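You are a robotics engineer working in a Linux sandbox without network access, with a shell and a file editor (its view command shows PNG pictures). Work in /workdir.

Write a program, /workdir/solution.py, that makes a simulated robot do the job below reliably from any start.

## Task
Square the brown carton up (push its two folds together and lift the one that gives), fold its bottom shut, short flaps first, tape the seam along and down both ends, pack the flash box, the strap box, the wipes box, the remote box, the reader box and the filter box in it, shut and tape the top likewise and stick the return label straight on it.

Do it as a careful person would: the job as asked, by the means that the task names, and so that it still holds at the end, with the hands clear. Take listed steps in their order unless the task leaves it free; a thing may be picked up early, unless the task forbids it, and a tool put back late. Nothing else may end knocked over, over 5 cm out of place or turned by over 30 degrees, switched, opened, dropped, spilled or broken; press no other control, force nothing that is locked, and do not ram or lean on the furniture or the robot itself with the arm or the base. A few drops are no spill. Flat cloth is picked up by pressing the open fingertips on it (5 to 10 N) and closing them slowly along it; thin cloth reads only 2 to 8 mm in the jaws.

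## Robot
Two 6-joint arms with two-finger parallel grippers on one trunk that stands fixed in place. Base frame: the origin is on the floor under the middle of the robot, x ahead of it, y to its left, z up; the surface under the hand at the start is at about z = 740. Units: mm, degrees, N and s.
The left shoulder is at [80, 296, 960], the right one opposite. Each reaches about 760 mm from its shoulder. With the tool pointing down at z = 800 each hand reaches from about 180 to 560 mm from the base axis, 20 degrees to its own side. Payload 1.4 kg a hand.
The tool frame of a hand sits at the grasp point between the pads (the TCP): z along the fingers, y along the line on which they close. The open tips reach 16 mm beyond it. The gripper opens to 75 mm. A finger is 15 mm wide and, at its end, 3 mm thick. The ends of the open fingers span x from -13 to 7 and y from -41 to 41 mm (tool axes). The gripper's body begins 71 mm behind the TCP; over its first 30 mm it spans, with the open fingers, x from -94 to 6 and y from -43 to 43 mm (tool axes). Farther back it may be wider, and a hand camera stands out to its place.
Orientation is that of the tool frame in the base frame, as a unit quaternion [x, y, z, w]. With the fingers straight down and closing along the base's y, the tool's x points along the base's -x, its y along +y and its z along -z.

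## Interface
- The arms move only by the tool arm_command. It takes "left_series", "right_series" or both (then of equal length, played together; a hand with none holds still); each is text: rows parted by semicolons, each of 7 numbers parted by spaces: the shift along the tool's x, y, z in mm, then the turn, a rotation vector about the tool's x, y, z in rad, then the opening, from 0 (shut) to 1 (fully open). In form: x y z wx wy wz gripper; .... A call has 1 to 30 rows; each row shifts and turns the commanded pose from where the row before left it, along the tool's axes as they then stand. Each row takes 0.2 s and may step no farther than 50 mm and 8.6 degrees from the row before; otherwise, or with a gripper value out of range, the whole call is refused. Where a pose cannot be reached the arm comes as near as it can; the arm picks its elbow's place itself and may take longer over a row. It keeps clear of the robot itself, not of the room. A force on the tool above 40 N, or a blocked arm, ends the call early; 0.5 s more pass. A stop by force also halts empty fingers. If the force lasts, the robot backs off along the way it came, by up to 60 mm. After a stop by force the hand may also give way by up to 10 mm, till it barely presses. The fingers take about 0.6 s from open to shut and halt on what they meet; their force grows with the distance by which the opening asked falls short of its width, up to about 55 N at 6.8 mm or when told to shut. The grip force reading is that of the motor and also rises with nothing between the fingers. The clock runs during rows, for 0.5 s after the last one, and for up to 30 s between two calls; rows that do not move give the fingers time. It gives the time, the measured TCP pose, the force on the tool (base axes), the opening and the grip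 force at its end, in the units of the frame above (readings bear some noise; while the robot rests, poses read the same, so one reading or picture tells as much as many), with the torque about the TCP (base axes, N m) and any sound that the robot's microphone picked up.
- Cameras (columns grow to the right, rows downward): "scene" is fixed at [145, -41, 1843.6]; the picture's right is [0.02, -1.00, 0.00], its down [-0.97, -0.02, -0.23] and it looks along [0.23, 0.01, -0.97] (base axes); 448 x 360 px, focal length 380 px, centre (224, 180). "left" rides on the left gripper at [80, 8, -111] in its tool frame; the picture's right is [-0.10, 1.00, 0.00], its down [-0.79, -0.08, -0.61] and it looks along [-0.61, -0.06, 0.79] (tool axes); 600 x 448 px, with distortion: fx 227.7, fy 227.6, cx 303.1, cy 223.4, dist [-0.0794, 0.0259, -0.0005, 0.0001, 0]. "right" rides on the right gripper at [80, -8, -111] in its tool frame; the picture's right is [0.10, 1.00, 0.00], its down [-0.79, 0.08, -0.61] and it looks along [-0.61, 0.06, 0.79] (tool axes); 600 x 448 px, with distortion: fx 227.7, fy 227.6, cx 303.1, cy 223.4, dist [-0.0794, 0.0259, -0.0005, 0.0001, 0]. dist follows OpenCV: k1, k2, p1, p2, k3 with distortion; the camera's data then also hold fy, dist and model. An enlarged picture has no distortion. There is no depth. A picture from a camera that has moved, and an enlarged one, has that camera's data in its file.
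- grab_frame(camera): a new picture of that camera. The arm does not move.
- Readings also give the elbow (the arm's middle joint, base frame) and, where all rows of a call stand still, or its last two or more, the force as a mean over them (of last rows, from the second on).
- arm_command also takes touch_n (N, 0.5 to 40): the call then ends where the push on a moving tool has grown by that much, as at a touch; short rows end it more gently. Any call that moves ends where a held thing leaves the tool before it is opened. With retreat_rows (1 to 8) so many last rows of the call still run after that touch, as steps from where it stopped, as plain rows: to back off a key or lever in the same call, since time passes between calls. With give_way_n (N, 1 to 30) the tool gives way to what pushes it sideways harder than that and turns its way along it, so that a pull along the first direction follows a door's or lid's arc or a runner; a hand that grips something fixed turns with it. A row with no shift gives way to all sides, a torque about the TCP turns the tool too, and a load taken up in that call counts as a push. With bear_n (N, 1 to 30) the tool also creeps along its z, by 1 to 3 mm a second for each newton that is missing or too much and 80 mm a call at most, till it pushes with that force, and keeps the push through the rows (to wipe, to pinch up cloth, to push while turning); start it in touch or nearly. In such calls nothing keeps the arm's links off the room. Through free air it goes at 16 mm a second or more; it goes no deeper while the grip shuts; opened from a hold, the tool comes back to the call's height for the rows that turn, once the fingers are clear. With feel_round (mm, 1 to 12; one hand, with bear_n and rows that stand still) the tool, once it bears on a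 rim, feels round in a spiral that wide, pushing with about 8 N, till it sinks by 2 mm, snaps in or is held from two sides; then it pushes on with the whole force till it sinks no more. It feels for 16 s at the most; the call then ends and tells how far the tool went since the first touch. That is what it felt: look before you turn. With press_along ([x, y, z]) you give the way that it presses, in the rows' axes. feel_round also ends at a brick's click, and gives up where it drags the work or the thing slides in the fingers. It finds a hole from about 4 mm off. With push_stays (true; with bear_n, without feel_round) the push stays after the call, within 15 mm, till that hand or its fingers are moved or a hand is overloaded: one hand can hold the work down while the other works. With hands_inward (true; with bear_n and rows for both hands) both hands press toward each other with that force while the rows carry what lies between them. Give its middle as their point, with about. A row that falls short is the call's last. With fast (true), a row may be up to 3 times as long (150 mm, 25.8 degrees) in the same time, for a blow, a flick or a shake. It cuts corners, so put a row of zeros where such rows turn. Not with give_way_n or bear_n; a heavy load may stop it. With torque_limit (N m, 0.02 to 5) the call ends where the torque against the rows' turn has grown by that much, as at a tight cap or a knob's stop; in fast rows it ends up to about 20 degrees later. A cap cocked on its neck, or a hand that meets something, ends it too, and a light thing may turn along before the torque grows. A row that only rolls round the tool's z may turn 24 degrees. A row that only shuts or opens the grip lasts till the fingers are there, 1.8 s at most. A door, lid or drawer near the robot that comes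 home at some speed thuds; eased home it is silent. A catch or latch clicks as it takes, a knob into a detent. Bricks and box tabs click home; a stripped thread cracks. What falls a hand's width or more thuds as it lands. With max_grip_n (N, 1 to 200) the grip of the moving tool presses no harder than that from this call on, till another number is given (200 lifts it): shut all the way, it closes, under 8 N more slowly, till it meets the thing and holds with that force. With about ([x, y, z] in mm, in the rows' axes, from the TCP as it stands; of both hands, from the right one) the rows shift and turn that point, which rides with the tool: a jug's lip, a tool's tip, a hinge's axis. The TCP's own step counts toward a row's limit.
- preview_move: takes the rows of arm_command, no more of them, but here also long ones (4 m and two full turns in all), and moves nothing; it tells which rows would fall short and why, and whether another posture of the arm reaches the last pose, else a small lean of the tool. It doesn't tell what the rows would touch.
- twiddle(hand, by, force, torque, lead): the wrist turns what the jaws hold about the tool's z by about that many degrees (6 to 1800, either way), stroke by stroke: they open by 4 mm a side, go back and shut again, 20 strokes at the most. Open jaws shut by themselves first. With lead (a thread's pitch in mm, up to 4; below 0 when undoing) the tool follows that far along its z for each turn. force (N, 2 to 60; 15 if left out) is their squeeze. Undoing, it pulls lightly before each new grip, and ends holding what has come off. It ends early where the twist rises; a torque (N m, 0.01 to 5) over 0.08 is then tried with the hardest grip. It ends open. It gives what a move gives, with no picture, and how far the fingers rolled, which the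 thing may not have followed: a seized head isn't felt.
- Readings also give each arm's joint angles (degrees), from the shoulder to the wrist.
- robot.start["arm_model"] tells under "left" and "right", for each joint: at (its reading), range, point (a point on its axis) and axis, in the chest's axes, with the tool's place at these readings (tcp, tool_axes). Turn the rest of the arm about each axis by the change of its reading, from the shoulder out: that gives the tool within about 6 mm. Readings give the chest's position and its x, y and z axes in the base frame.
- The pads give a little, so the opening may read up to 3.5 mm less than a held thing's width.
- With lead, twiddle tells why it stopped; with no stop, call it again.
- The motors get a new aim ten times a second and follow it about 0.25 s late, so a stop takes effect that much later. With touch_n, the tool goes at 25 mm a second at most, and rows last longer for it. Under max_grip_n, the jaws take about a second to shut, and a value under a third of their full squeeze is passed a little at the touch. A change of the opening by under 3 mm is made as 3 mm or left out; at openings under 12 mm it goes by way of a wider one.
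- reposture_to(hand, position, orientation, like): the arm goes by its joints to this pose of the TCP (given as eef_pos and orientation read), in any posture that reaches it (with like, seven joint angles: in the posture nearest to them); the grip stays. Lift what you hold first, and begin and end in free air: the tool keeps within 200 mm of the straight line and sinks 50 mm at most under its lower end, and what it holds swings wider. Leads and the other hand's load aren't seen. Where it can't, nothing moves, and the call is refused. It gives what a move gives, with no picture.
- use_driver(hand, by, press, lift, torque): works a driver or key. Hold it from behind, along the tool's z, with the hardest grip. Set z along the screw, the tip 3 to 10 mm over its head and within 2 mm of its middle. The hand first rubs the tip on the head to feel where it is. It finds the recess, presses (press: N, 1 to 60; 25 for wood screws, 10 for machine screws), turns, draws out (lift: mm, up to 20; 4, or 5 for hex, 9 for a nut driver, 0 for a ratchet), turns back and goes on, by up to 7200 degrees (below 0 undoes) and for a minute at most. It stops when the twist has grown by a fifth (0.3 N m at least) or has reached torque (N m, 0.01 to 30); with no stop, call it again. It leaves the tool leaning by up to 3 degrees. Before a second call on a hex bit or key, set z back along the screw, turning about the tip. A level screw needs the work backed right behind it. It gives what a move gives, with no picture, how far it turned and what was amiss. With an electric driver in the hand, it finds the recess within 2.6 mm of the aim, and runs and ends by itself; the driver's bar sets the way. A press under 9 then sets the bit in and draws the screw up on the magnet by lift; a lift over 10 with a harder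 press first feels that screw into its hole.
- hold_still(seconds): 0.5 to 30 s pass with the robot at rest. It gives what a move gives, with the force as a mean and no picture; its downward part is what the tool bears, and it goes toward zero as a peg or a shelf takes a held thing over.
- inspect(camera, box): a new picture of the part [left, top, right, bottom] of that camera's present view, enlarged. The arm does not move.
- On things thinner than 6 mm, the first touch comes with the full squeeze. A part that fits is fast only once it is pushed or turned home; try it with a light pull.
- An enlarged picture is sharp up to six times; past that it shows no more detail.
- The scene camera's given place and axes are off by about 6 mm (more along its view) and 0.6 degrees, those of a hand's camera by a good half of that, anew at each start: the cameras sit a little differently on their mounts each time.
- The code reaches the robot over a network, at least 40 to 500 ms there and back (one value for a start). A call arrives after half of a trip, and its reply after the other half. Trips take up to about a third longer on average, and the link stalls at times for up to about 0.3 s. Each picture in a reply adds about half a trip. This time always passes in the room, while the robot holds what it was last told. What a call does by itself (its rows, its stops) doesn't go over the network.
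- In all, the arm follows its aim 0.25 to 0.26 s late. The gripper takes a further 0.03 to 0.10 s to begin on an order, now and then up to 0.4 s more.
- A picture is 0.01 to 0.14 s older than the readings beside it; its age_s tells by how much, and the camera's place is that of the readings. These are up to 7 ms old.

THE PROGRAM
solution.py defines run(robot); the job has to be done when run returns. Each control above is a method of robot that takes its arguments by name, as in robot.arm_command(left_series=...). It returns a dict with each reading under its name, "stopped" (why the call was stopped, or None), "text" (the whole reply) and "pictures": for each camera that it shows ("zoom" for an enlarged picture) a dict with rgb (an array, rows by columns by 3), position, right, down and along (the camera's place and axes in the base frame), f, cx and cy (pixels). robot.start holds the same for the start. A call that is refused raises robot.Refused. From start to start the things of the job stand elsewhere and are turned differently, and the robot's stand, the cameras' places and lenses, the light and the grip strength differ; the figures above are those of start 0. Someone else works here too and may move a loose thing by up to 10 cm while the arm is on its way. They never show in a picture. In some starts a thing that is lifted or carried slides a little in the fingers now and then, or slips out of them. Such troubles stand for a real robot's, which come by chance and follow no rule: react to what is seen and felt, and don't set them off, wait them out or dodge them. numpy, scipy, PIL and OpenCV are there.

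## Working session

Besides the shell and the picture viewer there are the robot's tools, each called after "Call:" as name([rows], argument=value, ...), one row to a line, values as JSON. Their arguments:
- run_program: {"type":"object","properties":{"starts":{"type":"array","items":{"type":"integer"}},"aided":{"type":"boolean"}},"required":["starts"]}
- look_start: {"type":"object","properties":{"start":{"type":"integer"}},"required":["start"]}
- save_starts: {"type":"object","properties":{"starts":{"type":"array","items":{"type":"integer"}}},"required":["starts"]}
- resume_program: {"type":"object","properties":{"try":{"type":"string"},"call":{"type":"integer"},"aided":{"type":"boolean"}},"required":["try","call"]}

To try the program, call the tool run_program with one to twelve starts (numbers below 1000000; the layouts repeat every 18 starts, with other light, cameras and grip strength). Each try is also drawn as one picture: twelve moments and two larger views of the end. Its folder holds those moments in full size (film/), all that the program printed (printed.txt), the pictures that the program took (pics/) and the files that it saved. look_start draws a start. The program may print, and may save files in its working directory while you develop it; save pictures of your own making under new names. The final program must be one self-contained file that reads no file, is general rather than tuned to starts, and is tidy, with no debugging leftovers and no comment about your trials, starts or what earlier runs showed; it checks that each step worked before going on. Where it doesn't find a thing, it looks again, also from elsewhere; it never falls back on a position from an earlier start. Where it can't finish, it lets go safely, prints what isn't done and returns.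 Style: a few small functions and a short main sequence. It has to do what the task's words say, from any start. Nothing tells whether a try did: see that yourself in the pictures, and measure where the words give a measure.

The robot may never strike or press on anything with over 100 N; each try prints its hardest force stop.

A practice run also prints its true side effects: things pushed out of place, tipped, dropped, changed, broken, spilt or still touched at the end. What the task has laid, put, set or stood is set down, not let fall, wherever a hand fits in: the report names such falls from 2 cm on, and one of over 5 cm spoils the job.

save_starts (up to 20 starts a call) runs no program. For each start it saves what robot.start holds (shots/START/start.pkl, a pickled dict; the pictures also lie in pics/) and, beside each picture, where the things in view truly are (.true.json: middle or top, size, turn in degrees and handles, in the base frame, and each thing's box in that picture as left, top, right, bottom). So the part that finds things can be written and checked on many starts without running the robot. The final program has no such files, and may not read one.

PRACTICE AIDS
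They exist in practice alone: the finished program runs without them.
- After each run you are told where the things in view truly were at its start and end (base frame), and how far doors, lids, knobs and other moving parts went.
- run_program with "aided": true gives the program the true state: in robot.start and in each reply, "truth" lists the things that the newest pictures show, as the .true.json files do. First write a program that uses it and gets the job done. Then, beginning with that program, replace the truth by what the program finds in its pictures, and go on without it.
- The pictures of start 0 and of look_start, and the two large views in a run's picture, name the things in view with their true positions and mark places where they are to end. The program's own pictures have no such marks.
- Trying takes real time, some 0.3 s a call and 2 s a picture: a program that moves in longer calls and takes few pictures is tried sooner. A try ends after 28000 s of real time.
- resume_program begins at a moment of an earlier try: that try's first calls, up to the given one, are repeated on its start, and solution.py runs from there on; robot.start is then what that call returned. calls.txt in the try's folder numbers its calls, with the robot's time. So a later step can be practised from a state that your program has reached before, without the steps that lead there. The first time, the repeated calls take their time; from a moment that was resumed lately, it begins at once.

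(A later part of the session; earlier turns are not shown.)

Call:
run_program(starts=[100,101,102,103,104,105,106,107,108,109,110,111])

```text
start 100: the program ran to its end; ended at 1488 s after 853 calls; force stops 0; side effects: none; picture: runs/134_start100/film.png
truly, at the start (base frame, mm): brown carton middle [409.0, 175.0, 742.0], turned -71.0 degrees; flash box middle [580.0, 514.0, 764.0], turned -90.0 degrees; brown carton inside top [367.0, 160.0, 818.0], turned -71.0 degrees; strap box middle [580.0, 424.0, 760.0], turned -90.0 degrees; wipes box middle [375.0, 514.0, 758.0], turned -90.0 degrees; remote box middle [367.0, 424.0, 757.0], turned -90.0 degrees; reader box middle [470.0, 424.0, 755.0], turned -90.0 degrees; filter box middle [475.0, 514.0, 754.0], turned -90.0 degrees; return label middle [575.0, -346.0, 815.0], turned -118.0 degrees; brown carton back bottom flap middle [375.0, 4.0, 751.0], turned to 0.0 degrees (shut 90.0, open 0.0); brown carton front bottom flap middle [325.0, 146.0, 742.0], turned to 0.0 degrees (shut 90.0, open 0.0); brown carton left bottom flap middle [317.0, 180.0, 748.0], turned to 0.0 degrees (shut 90.0, open 0.0); brown carton back wall middle [459.0, 34.0, 751.0], turned to 178.0 degrees (shut 90.0, open 0.0); brown carton left wall middle [397.0, 208.0, 748.0], turned to 2.0 degrees (shut 90.0, open 0.0); loan tray middle [475.0, 470.0, 746.0], turned -90.0 degrees; brown carton back top flap middle [542.0, 63.0, 751.0], turned to 0.0 degrees (shut 90.0, open 0.0)
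truly, at the end (base frame, mm): brown carton middle [381.0, 135.0, 792.0], turned 20.0 degrees; brown carton inside top [407.0, 63.0, 748.0], turned 20.0 degrees; strap box middle [352.0, 86.0, 763.0], turned 111.0 degrees; wipes box middle [340.0, 84.0, 793.0], turned 112.0 degrees; remote box middle [355.0, 13.0, 800.0], turned 105.0 degrees; reader box middle [432.0, 123.0, 758.0], turned -72.0 degrees; filter box middle [460.0, 56.0, 757.0], turned -67.0 degrees; return label middle [411.0, 33.0, 845.0], turned -68.0 degrees; loan tray middle [475.0, 469.0, 746.0], turned -90.0 degrees
truly, parts that move: brown carton back bottom flap turns from 90 (shut) to 0 (open) degrees: 0 at the start, -1.5 to 90.3 on the way, 90 at the end; brown carton front bottom flap turns from 90 (shut) to 0 (open) degrees: 0 at the start, -1.5 to 90.4 on the way, 90 at the end; brown carton left bottom flap turns from 90 (shut) to 0 (open) degrees: 0 at the start, 0 to 144.5 on the way, 89.7 at the end; brown carton back wall turns from 90 (shut) to 0 (open) degrees: 178 at the start, 45 to 178 on the way, 91.3 at the end; brown carton left wall turns from 90 (shut) to 0 (open) degrees: 2 at the start, 2 to 113.1 on the way, 88.7 at the end; brown carton back top flap turns from 90 (shut) to 0 (open) degrees: 0 at the start, 0 to 90.4 on the way, 90.2 at the end; brown carton front top flap turns from 90 (shut) to 0 (open) degrees: 0 at the start, -2.8 to 90.3 on the way, 90.2 at the end; brown carton left top flap turns from 90 (shut) to 0 (open) degrees: 0 at the start, -6.5 to 109.1 on the way, 89.8 at the end

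start 101: the program ran to its end; ended at 1440 s after 767 calls; force stops 0; side effects: none; picture: runs/134_start101/film.png
truly, at the start (base frame, mm): brown carton middle [514.0, 215.0, 742.0], turned -68.0 degrees; flash box middle [635.0, 508.0, 764.0], turned -91.0 degrees; brown carton inside top [473.0, 198.0, 818.0], turned -68.0 degrees; strap box middle [634.0, 418.0, 760.0], turned -91.0 degrees; wipes box middle [430.0, 511.0, 758.0], turned -91.0 degrees; remote box middle [421.0, 422.0, 757.0], turned -91.0 degrees; reader box middle [524.0, 420.0, 755.0], turned -91.0 degrees; filter box middle [530.0, 510.0, 754.0], turned -91.0 degrees; return label middle [624.0, -329.0, 815.0], turned -89.0 degrees; brown carton back bottom flap middle [489.0, 42.0, 751.0], turned to 0.0 degrees (shut 90.0, open 0.0); brown carton front bottom flap middle [432.0, 181.0, 742.0], turned to 0.0 degrees (shut 90.0, open 0.0); brown carton left bottom flap middle [422.0, 215.0, 748.0], turned to 0.0 degrees (shut 90.0, open 0.0); brown carton right bottom flap middle [506.0, 11.0, 744.0], turned to -0.0 degrees (shut 90.0, open 0.0); brown carton back wall middle [571.0, 76.0, 751.0], turned to 178.0 degrees (shut 90.0, open 0.0); red tape gun middle [514.0, -129.0, 769.0], turned 7.0 degrees; brown carton left wall middle [501.0, 247.0, 748.0], turned to 2.0 degrees (shut 90.0, open 0.0)
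truly, at the end (base frame, mm): brown carton middle [421.0, 123.0, 792.0], turned 18.0 degrees; flash box middle [411.0, -1.0, 767.0], turned 112.0 degrees; brown carton inside top [444.0, 50.0, 748.0], turned 18.0 degrees; wipes box middle [384.0, 72.0, 793.0], turned 114.0 degrees; remote box middle [411.0, -6.0, 800.0], turned 105.0 degrees; filter box middle [504.0, 31.0, 757.0], turned -73.0 degrees; return label middle [447.0, 22.0, 845.0], turned -72.0 degrees; loan tray middle [529.0, 466.0, 746.0], turned -91.0 degrees
truly, parts that move: brown carton back bottom flap turns from 90 (shut) to 0 (open) degrees: 0 at the start, 0 to 90.3 on the way, 90 at the end; brown carton front bottom flap turns from 90 (shut) to 0 (open) degrees: 0 at the start, 0 to 90.4 on the way, 90 at the end; brown carton left bottom flap turns from 90 (shut) to 0 (open) degrees: 0 at the start, 0 to 144.4 on the way, 89.7 at the end; brown carton right bottom flap turns from 90 (shut) to 0 (open) degrees: -0 at the start, -0 to 143.6 on the way, 89.7 at the end; brown carton back wall turns from 90 (shut) to 0 (open) degrees: 178 at the start, 45 to 178 on the way, 91.8 at the end; brown carton left wall turns from 90 (shut) to 0 (open) degrees: 2 at the start, 2 to 110.5 on the way, 88.2 at the end; brown carton left top flap turns from 90 (shut) to 0 (open) degrees: 0 at the start, 0 to 109.1 on the way, 89.7 at the end; brown carton front top flap turns from 90 (shut) to 0 (open) degrees: 0 at the start, -1.5 to 90.3 on the way, 89.8 at the end

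start 102: the program ran to its end; ended at 1611 s after 812 calls; force stops 0; side effects: none; picture: runs/134_start102/film.png
truly, at the start (base frame, mm): brown carton middle [397.0, 62.0, 742.0], turned -71.0 degrees; flash box middle [584.0, 364.0, 764.0], turned -90.0 degrees; brown carton inside top [355.0, 47.0, 818.0], turned -71.0 degrees; strap box middle [584.0, 274.0, 760.0], turned -90.0 degrees; wipes box middle [379.0, 365.0, 758.0], turned -90.0 degrees; remote box middle [371.0, 275.0, 757.0], turned -90.0 degrees; reader box middle [474.0, 274.0, 755.0], turned -90.0 degrees; filter box middle [479.0, 364.0, 754.0], turned -90.0 degrees; return label middle [549.0, -477.0, 815.0], turned -111.0 degrees; brown carton front bottom flap middle [313.0, 33.0, 742.0], turned to 0.0 degrees (shut 90.0, open 0.0); brown carton back bottom flap middle [362.0, -109.0, 751.0], turned to 0.0 degrees (shut 90.0, open 0.0); brown carton left bottom flap middle [305.0, 67.0, 748.0], turned to 0.0 degrees (shut 90.0, open 0.0); brown carton left wall middle [385.0, 95.0, 748.0], turned to 2.0 degrees (shut 90.0, open 0.0); brown carton back wall middle [446.0, -80.0, 751.0], turned to 178.0 degrees (shut 90.0, open 0.0); brown carton front top flap middle [481.0, 91.0, 742.0], turned to 0.0 degrees (shut 90.0, open 0.0); brown carton left top flap middle [466.0, 123.0, 748.0], turned to 0.0 degrees (shut 90.0, open 0.0)
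truly, at the end (base frame, mm): brown carton middle [388.0, 94.0, 792.0], turned 22.0 degrees; flash box middle [382.0, -30.0, 767.0], turned 111.0 degrees; brown carton inside top [416.0, 22.0, 748.0], turned 22.0 degrees; wipes box middle [354.0, 38.0, 793.0], turned 112.0 degrees; remote box middle [377.0, -14.0, 800.0], turned 111.0 degrees; reader box middle [451.0, 74.0, 758.0], turned -68.0 degrees; filter box middle [484.0, 5.0, 757.0], turned -68.0 degrees; return label middle [418.0, -10.0, 845.0], turned -69.0 degrees; loan tray middle [479.0, 320.0, 746.0], turned -90.0 degrees
truly, parts that move: brown carton front bottom flap turns from 90 (shut) to 0 (open) degrees: 0 at the start, 0 to 90.4 on the way, 90 at the end; brown carton back bottom flap turns from 90 (shut) to 0 (open) degrees: 0 at the start, 0 to 90.4 on the way, 90 at the end; brown carton left bottom flap turns from 90 (shut) to 0 (open) degrees: 0 at the start, 0 to 143.6 on the way, 89.7 at the end; brown carton left wall turns from 90 (shut) to 0 (open) degrees: 2 at the start, 2 to 109.5 on the way, 88.9 at the end; brown carton back wall turns from 90 (shut) to 0 (open) degrees: 178 at the start, 45 to 178 on the way, 91.1 at the end; brown carton front top flap turns from 90 (shut) to 0 (open) degrees: 0 at the start, -2.9 to 90.3 on the way, 90.1 at the end; brown carton left top flap turns from 90 (shut) to 0 (open) degrees: 0 at the start, -1.4 to 109.1 on the way, 89.8 at the end; brown carton back top flap turns from 90 (shut) to 0 (open) degrees: 0 at the start, -0.7 to 90.6 on the way, 90.1 at the end

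start 103: the program ran to its end; ended at 1590 s after 903 calls; force stops 0; side effects: none; picture: runs/134_start103/film.png
truly, at the start (base frame, mm): brown carton middle [394.0, 127.0, 742.0], turned -93.0 degrees; flash box middle [515.0, 416.0, 764.0], turned -91.0 degrees; brown carton inside top [350.0, 129.0, 818.0], turned -93.0 degrees; strap box middle [514.0, 326.0, 760.0], turned -91.0 degrees; wipes box middle [310.0, 419.0, 758.0], turned -91.0 degrees; remote box middle [301.0, 329.0, 757.0], turned -91.0 degrees; reader box middle [404.0, 328.0, 755.0], turned -91.0 degrees; filter box middle [410.0, 418.0, 754.0], turned -91.0 degrees; return label middle [513.0, -462.0, 815.0], turned -56.0 degrees; brown carton back bottom flap middle [297.0, -18.0, 751.0], turned to 0.0 degrees (shut 90.0, open 0.0); brown carton front bottom flap middle [305.0, 132.0, 742.0], turned to 0.0 degrees (shut 90.0, open 0.0); brown carton back wall middle [386.0, -23.0, 751.0], turned to 178.0 degrees (shut 90.0, open 0.0); brown carton left bottom flap middle [311.0, 167.0, 748.0], turned to 0.0 degrees (shut 90.0, open 0.0); loan tray middle [410.0, 374.0, 746.0], turned -91.0 degrees; brown carton left wall middle [396.0, 162.0, 748.0], turned to 2.0 degrees (shut 90.0, open 0.0); brown carton back top flap middle [474.0, -28.0, 751.0], turned to 0.0 degrees (shut 90.0, open 0.0)
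truly, at the end (base frame, mm): brown carton middle [394.0, 108.0, 792.0], turned 24.0 degrees; flash box middle [395.0, -23.0, 767.0], turned 115.0 degrees; brown carton inside top [425.0, 38.0, 748.0], turned 24.0 degrees; strap box middle [365.0, 50.0, 763.0], turned 118.0 degrees; wipes box middle [358.0, 49.0, 793.0], turned 120.0 degrees; remote box middle [396.0, -23.0, 800.0], turned 112.0 degrees; reader box middle [453.0, 94.0, 758.0], turned -66.0 degrees; filter box middle [489.0, 25.0, 757.0], turned -65.0 degrees; return label middle [418.0, 5.0, 845.0], turned -66.0 degrees; loan tray middle [410.0, 374.0, 746.0], turned -91.0 degrees; red tape gun middle [409.0, -251.0, 769.0], turned 8.0 degrees; label feeder middle [534.0, -448.0, 777.0], turned -56.0 degrees
truly, parts that move: brown carton back bottom flap turns from 90 (shut) to 0 (open) degrees: 0 at the start, 0 to 90.4 on the way, 90 at the end; brown carton front bottom flap turns from 90 (shut) to 0 (open) degrees: 0 at the start, 0 to 90.4 on the way, 90 at the end; brown carton back wall turns from 90 (shut) to 0 (open) degrees: 178 at the start, 45 to 178 on the way, 88.4 at the end; brown carton left bottom flap turns from 90 (shut) to 0 (open) degrees: 0 at the start, 0 to 146.5 on the way, 89.7 at the end; brown carton left wall turns from 90 (shut) to 0 (open) degrees: 2 at the start, 2 to 107 on the way, 91.6 at the end; brown carton back top flap turns from 90 (shut) to 0 (open) degrees: 0 at the start, -1.5 to 90.9 on the way, 90 at the end; brown carton front top flap turns from 90 (shut) to 0 (open) degrees: 0 at the start, -0.4 to 90.3 on the way, 89.6 at the end; brown carton left top flap turns from 90 (shut) to 0 (open) degrees: 0 at the start, 0 to 109.1 on the way, 89.7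 at the end

start 104: the program ran to its end; ended at 1522 s after 749 calls; force stops 0; side effects: none; picture: runs/134_start104/film.png
truly, at the start (base frame, mm): brown carton middle [529.0, 63.0, 742.0], turned -93.0 degrees; flash box middle [630.0, 364.0, 764.0], turned -90.0 degrees; brown carton inside top [485.0, 65.0, 818.0], turned -93.0 degrees; strap box middle [630.0, 274.0, 760.0], turned -90.0 degrees; wipes box middle [425.0, 364.0, 758.0], turned -90.0 degrees; remote box middle [417.0, 274.0, 757.0], turned -90.0 degrees; reader box middle [520.0, 274.0, 755.0], turned -90.0 degrees; filter box middle [525.0, 364.0, 754.0], turned -90.0 degrees; return label middle [617.0, -485.0, 815.0], turned -82.0 degrees; brown carton back bottom flap middle [433.0, -83.0, 751.0], turned to 0.0 degrees (shut 90.0, open 0.0); brown carton right bottom flap middle [435.0, -118.0, 744.0], turned to -0.0 degrees (shut 90.0, open 0.0); brown carton front bottom flap middle [441.0, 67.0, 742.0], turned to 0.0 degrees (shut 90.0, open 0.0); brown carton left bottom flap middle [446.0, 102.0, 748.0], turned to 0.0 degrees (shut 90.0, open 0.0); brown carton back wall middle [522.0, -87.0, 751.0], turned to 178.0 degrees (shut 90.0, open 0.0); brown carton left wall middle [531.0, 98.0, 748.0], turned to 2.0 degrees (shut 90.0, open 0.0); red tape gun middle [497.0, -290.0, 769.0], turned 10.0 degrees
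truly, at the end (base frame, mm): brown carton middle [422.0, 71.0, 792.0], turned 15.0 degrees; brown carton inside top [443.0, -3.0, 748.0], turned 15.0 degrees; wipes box middle [389.0, 16.0, 793.0], turned 108.0 degrees; remote box middle [404.0, -36.0, 800.0], turned 106.0 degrees; reader box middle [483.0, 50.0, 758.0], turned -77.0 degrees; return label middle [440.0, -28.0, 845.0], turned -71.0 degrees
truly, parts that move: brown carton back bottom flap turns from 90 (shut) to 0 (open) degrees: 0 at the start, -0.3 to 90.4 on the way, 90 at the end; brown carton right bottom flap turns from 90 (shut) to 0 (open) degrees: -0 at the start, -0 to 142.3 on the way, 89.7 at the end; brown carton front bottom flap turns from 90 (shut) to 0 (open) degrees: 0 at the start, 0 to 90.4 on the way, 90 at the end; brown carton left bottom flap turns from 90 (shut) to 0 (open) degrees: 0 at the start, 0 to 143 on the way, 89.7 at the end; brown carton back wall turns from 90 (shut) to 0 (open) degrees: 178 at the start, 45 to 178 on the way, 91 at the end; brown carton left wall turns from 90 (shut) to 0 (open) degrees: 2 at the start, 2 to 108.6 on the way, 89 at the end; brown carton left top flap turns from 90 (shut) to 0 (open) degrees: 0 at the start, -0.5 to 109.1 on the way, 89.9 at the end; brown carton front top flap turns from 90 (shut) to 0 (open) degrees: 0 at the start, -0.7 to 90.3 on the way, 90.2 at the end

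start 105: the program ran to its end; ended at 1626 s after 822 calls; force stops 0; side effects: none; picture: runs/134_start105/film.png
truly, at the start (base frame, mm): brown carton middle [391.0, 107.0, 742.0], turned -99.0 degrees; flash box middle [488.0, 411.0, 764.0], turned -93.0 degrees; brown carton inside top [347.0, 114.0, 818.0], turned -99.0 degrees; strap box middle [484.0, 321.0, 760.0], turned -93.0 degrees; wipes box middle [283.0, 421.0, 758.0], turned -93.0 degrees; remote box middle [271.0, 331.0, 757.0], turned -93.0 degrees; reader box middle [374.0, 326.0, 755.0], turned -93.0 degrees; filter box middle [383.0, 416.0, 754.0], turned -93.0 degrees; return label middle [363.0, -450.0, 815.0], turned -80.0 degrees; brown carton back bottom flap middle [281.0, -28.0, 751.0], turned to 0.0 degrees (shut 90.0, open 0.0); brown carton back wall middle [368.0, -41.0, 751.0], turned to 178.0 degrees (shut 90.0, open 0.0); brown carton front bottom flap middle [303.0, 121.0, 742.0], turned to 0.0 degrees (shut 90.0, open 0.0); brown carton left bottom flap middle [312.0, 155.0, 748.0], turned to 0.0 degrees (shut 90.0, open 0.0); loan tray middle [381.0, 372.0, 746.0], turned -93.0 degrees; brown carton left wall middle [396.0, 142.0, 748.0], turned to 2.0 degrees (shut 90.0, open 0.0); brown carton back top flap middle [456.0, -54.0, 751.0], turned to 0.0 degrees (shut 90.0, open 0.0)
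truly, at the end (base frame, mm): brown carton middle [388.0, 101.0, 792.0], turned 22.0 degrees; flash box middle [385.0, -23.0, 767.0], turned 109.0 degrees; brown carton inside top [416.0, 30.0, 748.0], turned 22.0 degrees; strap box middle [357.0, 46.0, 763.0], turned 113.0 degrees; wipes box middle [355.0, 49.0, 793.0], turned 115.0 degrees; remote box middle [382.0, -17.0, 800.0], turned 107.0 degrees; reader box middle [446.0, 88.0, 758.0], turned -71.0 degrees; filter box middle [473.0, 16.0, 757.0], turned -67.0 degrees; return label middle [413.0, -3.0, 845.0], turned -68.0 degrees; label feeder middle [389.0, -446.0, 777.0], turned -80.0 degrees; loan tray middle [381.0, 372.0, 746.0], turned -93.0 degrees; red tape gun middle [391.0, -236.0, 769.0], turned 12.0 degrees
truly, parts that move: brown carton back bottom flap turns from 90 (shut) to 0 (open) degrees: 0 at the start, 0 to 90.3 on the way, 90 at the end; brown carton back wall turns from 90 (shut) to 0 (open) degrees: 178 at the start, 45 to 178 on the way, 90.5 at the end; brown carton front bottom flap turns from 90 (shut) to 0 (open) degrees: 0 at the start, 0 to 90.4 on the way, 90 at the end; brown carton left bottom flap turns from 90 (shut) to 0 (open) degrees: 0 at the start, 0 to 144.4 on the way, 89.7 at the end; brown carton left wall turns from 90 (shut) to 0 (open) degrees: 2 at the start, 2 to 108.7 on the way, 89.5 at the end; brown carton back top flap turns from 90 (shut) to 0 (open) degrees: 0 at the start, -0.9 to 90.4 on the way, 90 at the end; brown carton front top flap turns from 90 (shut) to 0 (open) degrees: 0 at the start, -1.1 to 90.3 on the way, 89.7 at the end; brown carton left top flap turns from 90 (shut) to 0 (open) degrees: 0 at the start, -0.7 to 109.1 on the way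, 89.7 at the end

start 106: the program ran to its end; ended at 1392 s after 760 calls; force stops 0; side effects: none; picture: runs/134_start106/film.png
truly, at the start (base frame, mm): brown carton middle [500.0, 48.0, 742.0], turned -92.0 degrees; flash box middle [553.0, 377.0, 764.0], turned -85.0 degrees; brown carton inside top [455.0, 49.0, 818.0], turned -92.0 degrees; strap box middle [562.0, 287.0, 760.0], turned -85.0 degrees; wipes box middle [349.0, 358.0, 758.0], turned -85.0 degrees; remote box middle [350.0, 267.0, 757.0], turned -85.0 degrees; reader box middle [452.0, 277.0, 755.0], turned -85.0 degrees; filter box middle [449.0, 367.0, 754.0], turned -85.0 degrees; return label middle [540.0, -485.0, 815.0], turned -71.0 degrees; brown carton back bottom flap middle [407.0, -100.0, 751.0], turned to 0.0 degrees (shut 90.0, open 0.0); brown carton front bottom flap middle [411.0, 50.0, 742.0], turned to 0.0 degrees (shut 90.0, open 0.0); brown carton left bottom flap middle [416.0, 85.0, 748.0], turned to 0.0 degrees (shut 90.0, open 0.0); loan tray middle [453.0, 323.0, 746.0], turned -85.0 degrees; brown carton back wall middle [496.0, -102.0, 751.0], turned to 178.0 degrees (shut 90.0, open 0.0); brown carton left wall middle [501.0, 83.0, 748.0], turned to 2.0 degrees (shut 90.0, open 0.0); brown carton back top flap middle [585.0, -104.0, 751.0], turned to 0.0 degrees (shut 90.0, open 0.0)
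truly, at the end (base frame, mm): brown carton middle [385.0, 91.0, 792.0], turned 21.0 degrees; flash box middle [388.0, -37.0, 767.0], turned 112.0 degrees; brown carton inside top [412.0, 20.0, 748.0], turned 21.0 degrees; strap box middle [355.0, 39.0, 763.0], turned 114.0 degrees; wipes box middle [354.0, 38.0, 793.0], turned 114.0 degrees; remote box middle [387.0, -37.0, 800.0], turned 108.0 degrees; reader box middle [447.0, 75.0, 758.0], turned -70.0 degrees; filter box middle [477.0, 5.0, 757.0], turned -69.0 degrees; return label middle [413.0, -8.0, 845.0], turned -68.0 degrees; loan tray middle [453.0, 323.0, 746.0], turned -85.0 degrees
truly, parts that move: brown carton back bottom flap turns from 90 (shut) to 0 (open) degrees: 0 at the start, 0 to 90.4 on the way, 90 at the end; brown carton front bottom flap turns from 90 (shut) to 0 (open) degrees: 0 at the start, 0 to 90.4 on the way, 90 at the end; brown carton left bottom flap turns from 90 (shut) to 0 (open) degrees: 0 at the start, 0 to 144.7 on the way, 89.7 at the end; brown carton back wall turns from 90 (shut) to 0 (open) degrees: 178 at the start, 45 to 178 on the way, 91.5 at the end; brown carton left wall turns from 90 (shut) to 0 (open) degrees: 2 at the start, 2 to 110.6 on the way, 88.5 at the end; brown carton back top flap turns from 90 (shut) to 0 (open) degrees: 0 at the start, -1.5 to 90.4 on the way, 90 at the end; brown carton front top flap turns from 90 (shut) to 0 (open) degrees: 0 at the start, -1.9 to 90.3 on the way, 89.9 at the end; brown carton left top flap turns from 90 (shut) to 0 (open) degrees: 0 at the start, 0 to 109.1 on the way, 89.7 at the end

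start 107: the program ran to its end; ended at 1311 s after 752 calls; force stops 0; side effects: none; picture: runs/134_start107/film.png
truly, at the start (base frame, mm): brown carton middle [371.0, 156.0, 742.0], turned -94.0 degrees; flash box middle [522.0, 470.0, 764.0], turned -86.0 degrees; brown carton inside top [326.0, 159.0, 818.0], turned -94.0 degrees; strap box middle [529.0, 380.0, 760.0], turned -86.0 degrees; wipes box middle [318.0, 454.0, 758.0], turned -86.0 degrees; remote box middle [317.0, 364.0, 757.0], turned -86.0 degrees; reader box middle [419.0, 372.0, 755.0], turned -86.0 degrees; filter box middle [417.0, 462.0, 754.0], turned -86.0 degrees; return label middle [423.0, -415.0, 815.0], turned -67.0 degrees; brown carton back bottom flap middle [272.0, 12.0, 751.0], turned to 0.0 degrees (shut 90.0, open 0.0); brown carton back wall middle [361.0, 6.0, 751.0], turned to 178.0 degrees (shut 90.0, open 0.0); brown carton front bottom flap middle [282.0, 162.0, 742.0], turned to 0.0 degrees (shut 90.0, open 0.0); brown carton left bottom flap middle [288.0, 197.0, 748.0], turned to 0.0 degrees (shut 90.0, open 0.0); loan tray middle [421.0, 418.0, 746.0], turned -86.0 degrees; brown carton left wall middle [373.0, 191.0, 748.0], turned to 2.0 degrees (shut 90.0, open 0.0); brown carton back top flap middle [449.0, 0.0, 751.0], turned to 0.0 degrees (shut 90.0, open 0.0)
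truly, at the end (base frame, mm): brown carton middle [367.0, 113.0, 792.0], turned 22.0 degrees; flash box middle [370.0, -14.0, 767.0], turned 111.0 degrees; brown carton inside top [395.0, 42.0, 748.0], turned 22.0 degrees; strap box middle [338.0, 58.0, 763.0], turned 113.0 degrees; wipes box middle [339.0, 57.0, 793.0], turned 113.0 degrees; remote box middle [373.0, -5.0, 800.0], turned 109.0 degrees; reader box middle [429.0, 98.0, 758.0], turned -70.0 degrees; filter box middle [460.0, 29.0, 757.0], turned -67.0 degrees; return label middle [396.0, 13.0, 845.0], turned -68.0 degrees; loan tray middle [421.0, 418.0, 746.0], turned -86.0 degrees; label feeder middle [447.0, -405.0, 777.0], turned -67.0 degrees
truly, parts that move: brown carton back bottom flap turns from 90 (shut) to 0 (open) degrees: 0 at the start, 0 to 90.3 on the way, 90 at the end; brown carton back wall turns from 90 (shut) to 0 (open) degrees: 178 at the start, 45 to 178 on the way, 92.1 at the end; brown carton front bottom flap turns from 90 (shut) to 0 (open) degrees: 0 at the start, 0 to 90.4 on the way, 90 at the end; brown carton left bottom flap turns from 90 (shut) to 0 (open) degrees: 0 at the start, 0 to 145.2 on the way, 89.7 at the end; brown carton left wall turns from 90 (shut) to 0 (open) degrees: 2 at the start, 2 to 110.7 on the way, 87.9 at the end; brown carton back top flap turns from 90 (shut) to 0 (open) degrees: 0 at the start, -0.7 to 90.4 on the way, 90.2 at the end; brown carton front top flap turns from 90 (shut) to 0 (open) degrees: 0 at the start, -3.6 to 90.3 on the way, 90.2 at the end; brown carton left top flap turns from 90 (shut) to 0 (open) degrees: 0 at the start, -0.8 to 109.1 on the way, 89.9 at the end

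start 108: the program ran to its end; ended at 1505 s after 760 calls; force stops 0; side effects: none; picture: runs/134_start108/film.png
truly, at the start (base frame, mm): brown carton middle [400.0, 5.0, 742.0], turned -90.0 degrees; flash box middle [530.0, 314.0, 764.0], turned -90.0 degrees; brown carton inside top [355.0, 5.0, 818.0], turned -90.0 degrees; strap box middle [530.0, 224.0, 760.0], turned -90.0 degrees; wipes box middle [325.0, 314.0, 758.0], turned -90.0 degrees; remote box middle [317.0, 224.0, 757.0], turned -90.0 degrees; reader box middle [420.0, 224.0, 755.0], turned -90.0 degrees; filter box middle [425.0, 314.0, 754.0], turned -90.0 degrees; return label middle [474.0, -510.0, 815.0], turned -90.0 degrees; loan tray middle [425.0, 270.0, 746.0], turned -90.0 degrees; brown carton front bottom flap middle [311.0, 5.0, 742.0], turned to 0.0 degrees (shut 90.0, open 0.0); brown carton left bottom flap middle [315.0, 40.0, 748.0], turned to 0.0 degrees (shut 90.0, open 0.0); brown carton back bottom flap middle [311.0, -145.0, 751.0], turned to 0.0 degrees (shut 90.0, open 0.0); brown carton left wall middle [400.0, 40.0, 748.0], turned to 2.0 degrees (shut 90.0, open 0.0); brown carton back wall middle [400.0, -145.0, 751.0], turned to 178.0 degrees (shut 90.0, open 0.0); brown carton front top flap middle [489.0, 5.0, 742.0], turned to 0.0 degrees (shut 90.0, open 0.0)
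truly, at the end (base frame, mm): brown carton middle [402.0, 90.0, 792.0], turned 19.0 degrees; flash box middle [397.0, -34.0, 767.0], turned 108.0 degrees; brown carton inside top [427.0, 18.0, 748.0], turned 19.0 degrees; strap box middle [376.0, 36.0, 763.0], turned 110.0 degrees; wipes box middle [371.0, 37.0, 793.0], turned 107.0 degrees; remote box middle [387.0, -17.0, 800.0], turned 113.0 degrees; reader box middle [466.0, 69.0, 758.0], turned -71.0 degrees; filter box middle [494.0, 1.0, 757.0], turned -69.0 degrees; return label middle [431.0, -11.0, 845.0], turned -71.0 degrees; red tape gun middle [424.0, -358.0, 769.0], turned 9.0 degrees; label feeder middle [500.0, -510.0, 777.0], turned -90.0 degrees; loan tray middle [425.0, 270.0, 746.0], turned -90.0 degrees
truly, parts that move: brown carton front bottom flap turns from 90 (shut) to 0 (open) degrees: 0 at the start, 0 to 90.4 on the way, 90 at the end; brown carton left bottom flap turns from 90 (shut) to 0 (open) degrees: 0 at the start, 0 to 144.1 on the way, 89.7 at the end; brown carton back bottom flap turns from 90 (shut) to 0 (open) degrees: 0 at the start, 0 to 90.4 on the way, 90 at the end; brown carton left wall turns from 90 (shut) to 0 (open) degrees: 2 at the start, 2 to 108.9 on the way, 88.2 at the end; brown carton back wall turns from 90 (shut) to 0 (open) degrees: 178 at the start, 45 to 178 on the way, 91.8 at the end; brown carton front top flap turns from 90 (shut) to 0 (open) degrees: 0 at the start, -1.8 to 90.3 on the way, 90.2 at the end; brown carton left top flap turns from 90 (shut) to 0 (open) degrees: 0 at the start, 0 to 109.1 on the way, 89.9 at the end; brown carton back top flap turns from 90 (shut) to 0 (open) degrees: 0 at the start, -1.2 to 90.4 on the way,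 90.2 at the end

start 109: the program ran to its end; ended at 1384 s after 795 calls; force stops 0; side effects: none; picture: runs/134_start109/film.png
truly, at the start (base frame, mm): brown carton middle [300.0, 104.0, 742.0], turned -57.0 degrees; flash box middle [505.0, 409.0, 764.0], turned -94.0 degrees; brown carton inside top [263.0, 79.0, 818.0], turned -57.0 degrees; strap box middle [498.0, 320.0, 760.0], turned -94.0 degrees; wipes box middle [301.0, 425.0, 758.0], turned -94.0 degrees; remote box middle [286.0, 336.0, 757.0], turned -94.0 degrees; reader box middle [388.0, 328.0, 755.0], turned -94.0 degrees; filter box middle [400.0, 417.0, 754.0], turned -94.0 degrees; return label middle [478.0, -452.0, 815.0], turned -93.0 degrees; brown carton front bottom flap middle [226.0, 55.0, 742.0], turned to 0.0 degrees (shut 90.0, open 0.0); brown carton left bottom flap middle [210.0, 87.0, 748.0], turned to 0.0 degrees (shut 90.0, open 0.0); brown carton back bottom flap middle [308.0, -71.0, 751.0], turned to 0.0 degrees (shut 90.0, open 0.0); brown carton left wall middle [281.0, 133.0, 748.0], turned to 2.0 degrees (shut 90.0, open 0.0); brown carton back wall middle [382.0, -22.0, 751.0], turned to 178.0 degrees (shut 90.0, open 0.0); brown carton front top flap middle [375.0, 152.0, 742.0], turned to 0.0 degrees (shut 90.0, open 0.0); brown carton left top flap middle [352.0, 179.0, 748.0], turned to 0.0 degrees (shut 90.0, open 0.0)
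truly, at the end (base frame, mm): brown carton middle [373.0, 109.0, 792.0], turned 22.0 degrees; flash box middle [375.0, -16.0, 767.0], turned 112.0 degrees; brown carton inside top [402.0, 38.0, 748.0], turned 22.0 degrees; strap box middle [346.0, 55.0, 763.0], turned 114.0 degrees; wipes box middle [343.0, 54.0, 793.0], turned 117.0 degrees; remote box middle [377.0, -19.0, 800.0], turned 109.0 degrees; reader box middle [445.0, 93.0, 758.0], turned -69.0 degrees; filter box middle [475.0, 23.0, 757.0], turned -67.0 degrees; return label middle [408.0, 10.0, 845.0], turned -67.0 degrees; loan tray middle [397.0, 374.0, 746.0], turned -94.0 degrees; label feeder middle [504.0, -453.0, 777.0], turned -93.0 degrees; red tape gun middle [370.0, -210.0, 769.0], turned 5.0 degrees
truly, parts that move: brown carton front bottom flap turns from 90 (shut) to 0 (open) degrees: 0 at the start, 0 to 90.4 on the way, 90 at the end; brown carton left bottom flap turns from 90 (shut) to 0 (open) degrees: 0 at the start, 0 to 145.4 on the way, 89.7 at the end; brown carton back bottom flap turns from 90 (shut) to 0 (open) degrees: 0 at the start, 0 to 90.4 on the way, 90 at the end; brown carton left wall turns from 90 (shut) to 0 (open) degrees: 2 at the start, 2 to 107.4 on the way, 88.2 at the end; brown carton back wall turns from 90 (shut) to 0 (open) degrees: 178 at the start, 45 to 178 on the way, 91.8 at the end; brown carton front top flap turns from 90 (shut) to 0 (open) degrees: 0 at the start, -1.3 to 90.3 on the way, 89.7 at the end; brown carton left top flap turns from 90 (shut) to 0 (open) degrees: 0 at the start, 0 to 109.1 on the way, 89.7 at the end; brown carton back top flap turns from 90 (shut) to 0 (open) degrees: 0 at the start, -1.2 to 90.4 on the way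, 90 at the end

start 110: the program ran to its end; ended at 794 s after 392 calls; force stops 1, the hardest at 40 N; side effects: rt gun was pushed out of place; rt tray was pushed out of place; picture: runs/134_start110/film.png
truly, at the start (base frame, mm): brown carton middle [422.0, 66.0, 742.0], turned -112.0 degrees; flash box middle [509.0, 360.0, 764.0], turned -89.0 degrees; brown carton inside top [381.0, 83.0, 818.0], turned -112.0 degrees; strap box middle [511.0, 270.0, 760.0], turned -89.0 degrees; wipes box middle [304.0, 356.0, 758.0], turned -89.0 degrees; remote box middle [298.0, 266.0, 757.0], turned -89.0 degrees; reader box middle [401.0, 268.0, 755.0], turned -89.0 degrees; filter box middle [404.0, 358.0, 754.0], turned -89.0 degrees; return label middle [491.0, -486.0, 815.0], turned -99.0 degrees; brown carton back bottom flap middle [283.0, -39.0, 751.0], turned to 0.0 degrees (shut 90.0, open 0.0); brown carton back wall middle [365.0, -73.0, 751.0], turned to 178.0 degrees (shut 90.0, open 0.0); brown carton front bottom flap middle [340.0, 100.0, 742.0], turned to 0.0 degrees (shut 90.0, open 0.0); brown carton left bottom flap middle [357.0, 131.0, 748.0], turned to 0.0 degrees (shut 90.0, open 0.0); loan tray middle [405.0, 314.0, 746.0], turned -89.0 degrees; brown carton left wall middle [435.0, 98.0, 748.0], turned to 2.0 degrees (shut 90.0, open 0.0); brown carton back top flap middle [447.0, -107.0, 751.0], turned to 0.0 degrees (shut 90.0, open 0.0)
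truly, at the end (base frame, mm): brown carton middle [393.0, -28.0, 742.0], turned -96.0 degrees; flash box middle [464.0, 224.0, 764.0], turned -96.0 degrees; brown carton inside top [349.0, -23.0, 818.0], turned -96.0 degrees; strap box middle [454.0, 134.0, 760.0], turned -96.0 degrees; wipes box middle [260.0, 245.0, 758.0], turned -96.0 degrees; remote box middle [242.0, 155.0, 757.0], turned -96.0 degrees; reader box middle [345.0, 145.0, 755.0], turned -96.0 degrees; filter box middle [359.0, 234.0, 754.0], turned -96.0 degrees; return label middle [491.0, -486.0, 815.0], turned -99.0 degrees; red tape gun middle [397.0, -361.0, 769.0], turned 10.0 degrees; brown carton right bottom flap middle [288.0, -202.0, 744.0], turned to -0.0 degrees (shut 90.0, open 0.0); label feeder middle [517.0, -490.0, 777.0], turned -99.0 degrees; brown carton back bottom flap middle [288.0, -167.0, 751.0], turned to 0.0 degrees (shut 90.0, open 0.0); brown carton right wall middle [373.0, -212.0, 744.0], turned to 2.0 degrees (shut 90.0, open 0.0); loan tray middle [354.0, 188.0, 746.0], turned -96.0 degrees
truly, parts that move: brown carton back bottom flap turns from 90 (shut) to 0 (open) degrees: 0 at the start, 0 to 0 on the way, 0 at the end; brown carton back wall turns from 90 (shut) to 0 (open) degrees: 178 at the start, 178 to 178 on the way, 178 at the end; brown carton front bottom flap turns from 90 (shut) to 0 (open) degrees: 0 at the start, 0 to 0 on the way, 0 at the end; brown carton left bottom flap turns from 90 (shut) to 0 (open) degrees: 0 at the start, 0 to 0 on the way, 0 at the end; brown carton left wall turns from 90 (shut) to 0 (open) degrees: 2 at the start, 2 to 2 on the way, 2 at the end; brown carton back top flap turns from 90 (shut) to 0 (open)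 degrees: 0 at the start, 0 to 0 on the way, 0 at the end; brown carton front top flap turns from 90 (shut) to 0 (open) degrees: 0 at the start, 0 to 0 on the way, 0 at the end; brown carton left top flap turns from 90 (shut) to 0 (open) degrees: 0 at the start, 0 to 0 on the way, 0 at the end
Stopped, as the tray is not to be seen. Not done: find the things, lay the tape gun ready, square the carton up, stand it on its top, set its walls square, fold the short bottom flaps, shut and tape the bottom, tip the carton on its end, stand it upright, pack the flash box, pack the strap box, pack the wipes box, pack the remote box, turn the carton for packing, pack the reader box, pack the filter box, fold the short top flaps, shut and tape the top, set the carton ready for the label, put the tape gun back, peel the label off, stick the label on

start 111: the program ran to its end; ended at 1487 s after 772 calls; force stops 0; side effects: none; picture: runs/134_start111/film.png
truly, at the start (base frame, mm): brown carton middle [500.0, 205.0, 742.0], turned -90.0 degrees; flash box middle [448.0, 382.0, 764.0], turned 95.0 degrees; brown carton inside top [455.0, 205.0, 818.0], turned -90.0 degrees; strap box middle [439.0, 472.0, 760.0], turned 95.0 degrees; wipes box middle [652.0, 401.0, 758.0], turned 95.0 degrees; remote box middle [651.0, 492.0, 757.0], turned 95.0 degrees; reader box middle [549.0, 482.0, 755.0], turned 95.0 degrees; filter box middle [552.0, 392.0, 754.0], turned 95.0 degrees; return label middle [574.0, -310.0, 815.0], turned -90.0 degrees; brown carton back bottom flap middle [411.0, 55.0, 751.0], turned to 0.0 degrees (shut 90.0, open 0.0); brown carton right bottom flap middle [415.0, 20.0, 744.0], turned to -0.0 degrees (shut 90.0, open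 0.0); brown carton back wall middle [500.0, 55.0, 751.0], turned to 178.0 degrees (shut 90.0, open 0.0); brown carton front bottom flap middle [411.0, 205.0, 742.0], turned to 0.0 degrees (shut 90.0, open 0.0); brown carton left bottom flap middle [415.0, 240.0, 748.0], turned to 0.0 degrees (shut 90.0, open 0.0); red tape gun middle [525.0, -155.0, 769.0], turned 10.0 degrees; brown carton back top flap middle [589.0, 55.0, 751.0], turned to 0.0 degrees (shut 90.0, open 0.0)
truly, at the end (base frame, mm): brown carton middle [423.0, 101.0, 792.0], turned 13.0 degrees; flash box middle [407.0, -23.0, 767.0], turned -78.0 degrees; brown carton inside top [441.0, 26.0, 748.0], turned 13.0 degrees; remote box middle [401.0, -4.0, 800.0], turned -81.0 degrees; reader box middle [479.0, 73.0, 758.0], turned 101.0 degrees; return label middle [443.0, -2.0, 845.0], turned -76.0 degrees
truly, parts that move: brown carton back bottom flap turns from 90 (shut) to 0 (open) degrees: 0 at the start, 0 to 90.3 on the way, 90 at the end; brown carton right bottom flap turns from 90 (shut) to 0 (open) degrees: -0 at the start, -0 to 145.7 on the way, 89.7 at the end; brown carton back wall turns from 90 (shut) to 0 (open) degrees: 178 at the start, 45 to 178 on the way, 92 at the end; brown carton front bottom flap turns from 90 (shut) to 0 (open) degrees: 0 at the start, 0 to 90.4 on the way, 90 at the end; brown carton left bottom flap turns from 90 (shut) to 0 (open) degrees: 0 at the start, 0 to 145.4 on the way, 89.7 at the end; brown carton back top flap turns from 90 (shut) to 0 (open) degrees: 0 at the start, -0.6 to 90.4 on the way, 90.2 at the end; brown carton left wall turns from 90 (shut) to 0 (open) degrees: 2 at the start, 2 to 112.9 on the way, 88 at the end; brown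 carton left top flap turns from 90 (shut) to 0 (open) degrees: 0 at the start, 0 to 109.1 on the way, 89.9 at the end
```

```bash
cd /workdir; ls; ls runs/134_start110; cat runs/134_start110/printed.txt; wc -l src/*.py; tail -30 runs/134_start110/calls.txt | cut -c1-200
```

```text
dev
pics
runs
shots
solution.py
src
start0
tools
calls.txt
film
film.png
pics
printed.txt
solution.py
Stopped, as the tray is not to be seen. Not done: find the things, lay the tape gun ready, square the carton up, stand it on its top, set its walls square, fold the short bottom flaps, shut and tape the bottom, tip the carton on its end, stand it upright, pack the flash box, pack the strap box, pack the wipes box, pack the remote box, turn the carton for packing, pack the reader box, pack the filter box, fold the short top flaps, shut and tape the top, set the carton ready for the label, put the tape gun back, peel the label off, stick the label on
  240 src/1_arm.py
  268 src/2_rig.py
  215 src/3_see.py
  134 src/4_things.py
   73 src/5_calib.py
  204 src/6_bench.py
  342 src/7_plans.py
  163 src/8_planner.py
  369 src/9_job.py
 2008 total
363 698.8 s inspect
364 699.4 s inspect
365 704.1 s arm_command
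366 715.6 s hold_still
367 716.0 s inspect
368 717.1 s inspect
369 722.5 s arm_command
370 723.9 s hold_still
371 724.2 s inspect
372 730.7 s arm_command
373 732.1 s hold_still
374 732.5 s inspect
375 740.1 s arm_command
376 743.4 s arm_command
377 744.8 s hold_still
378 745.2 s inspect
379 752.5 s arm_command
380 759.5 s arm_command
381 766.7 s arm_command
382 768.1 s hold_still
383 768.5 s inspect
384 771.9 s arm_command
385 773.3 s hold_still
386 773.6 s inspect
387 781.4 s arm_command
388 782.8 s hold_still
389 783.2 s inspect
390 788.7 s arm_command
391 791.4 s arm_command
392 794.2 s arm_command
```

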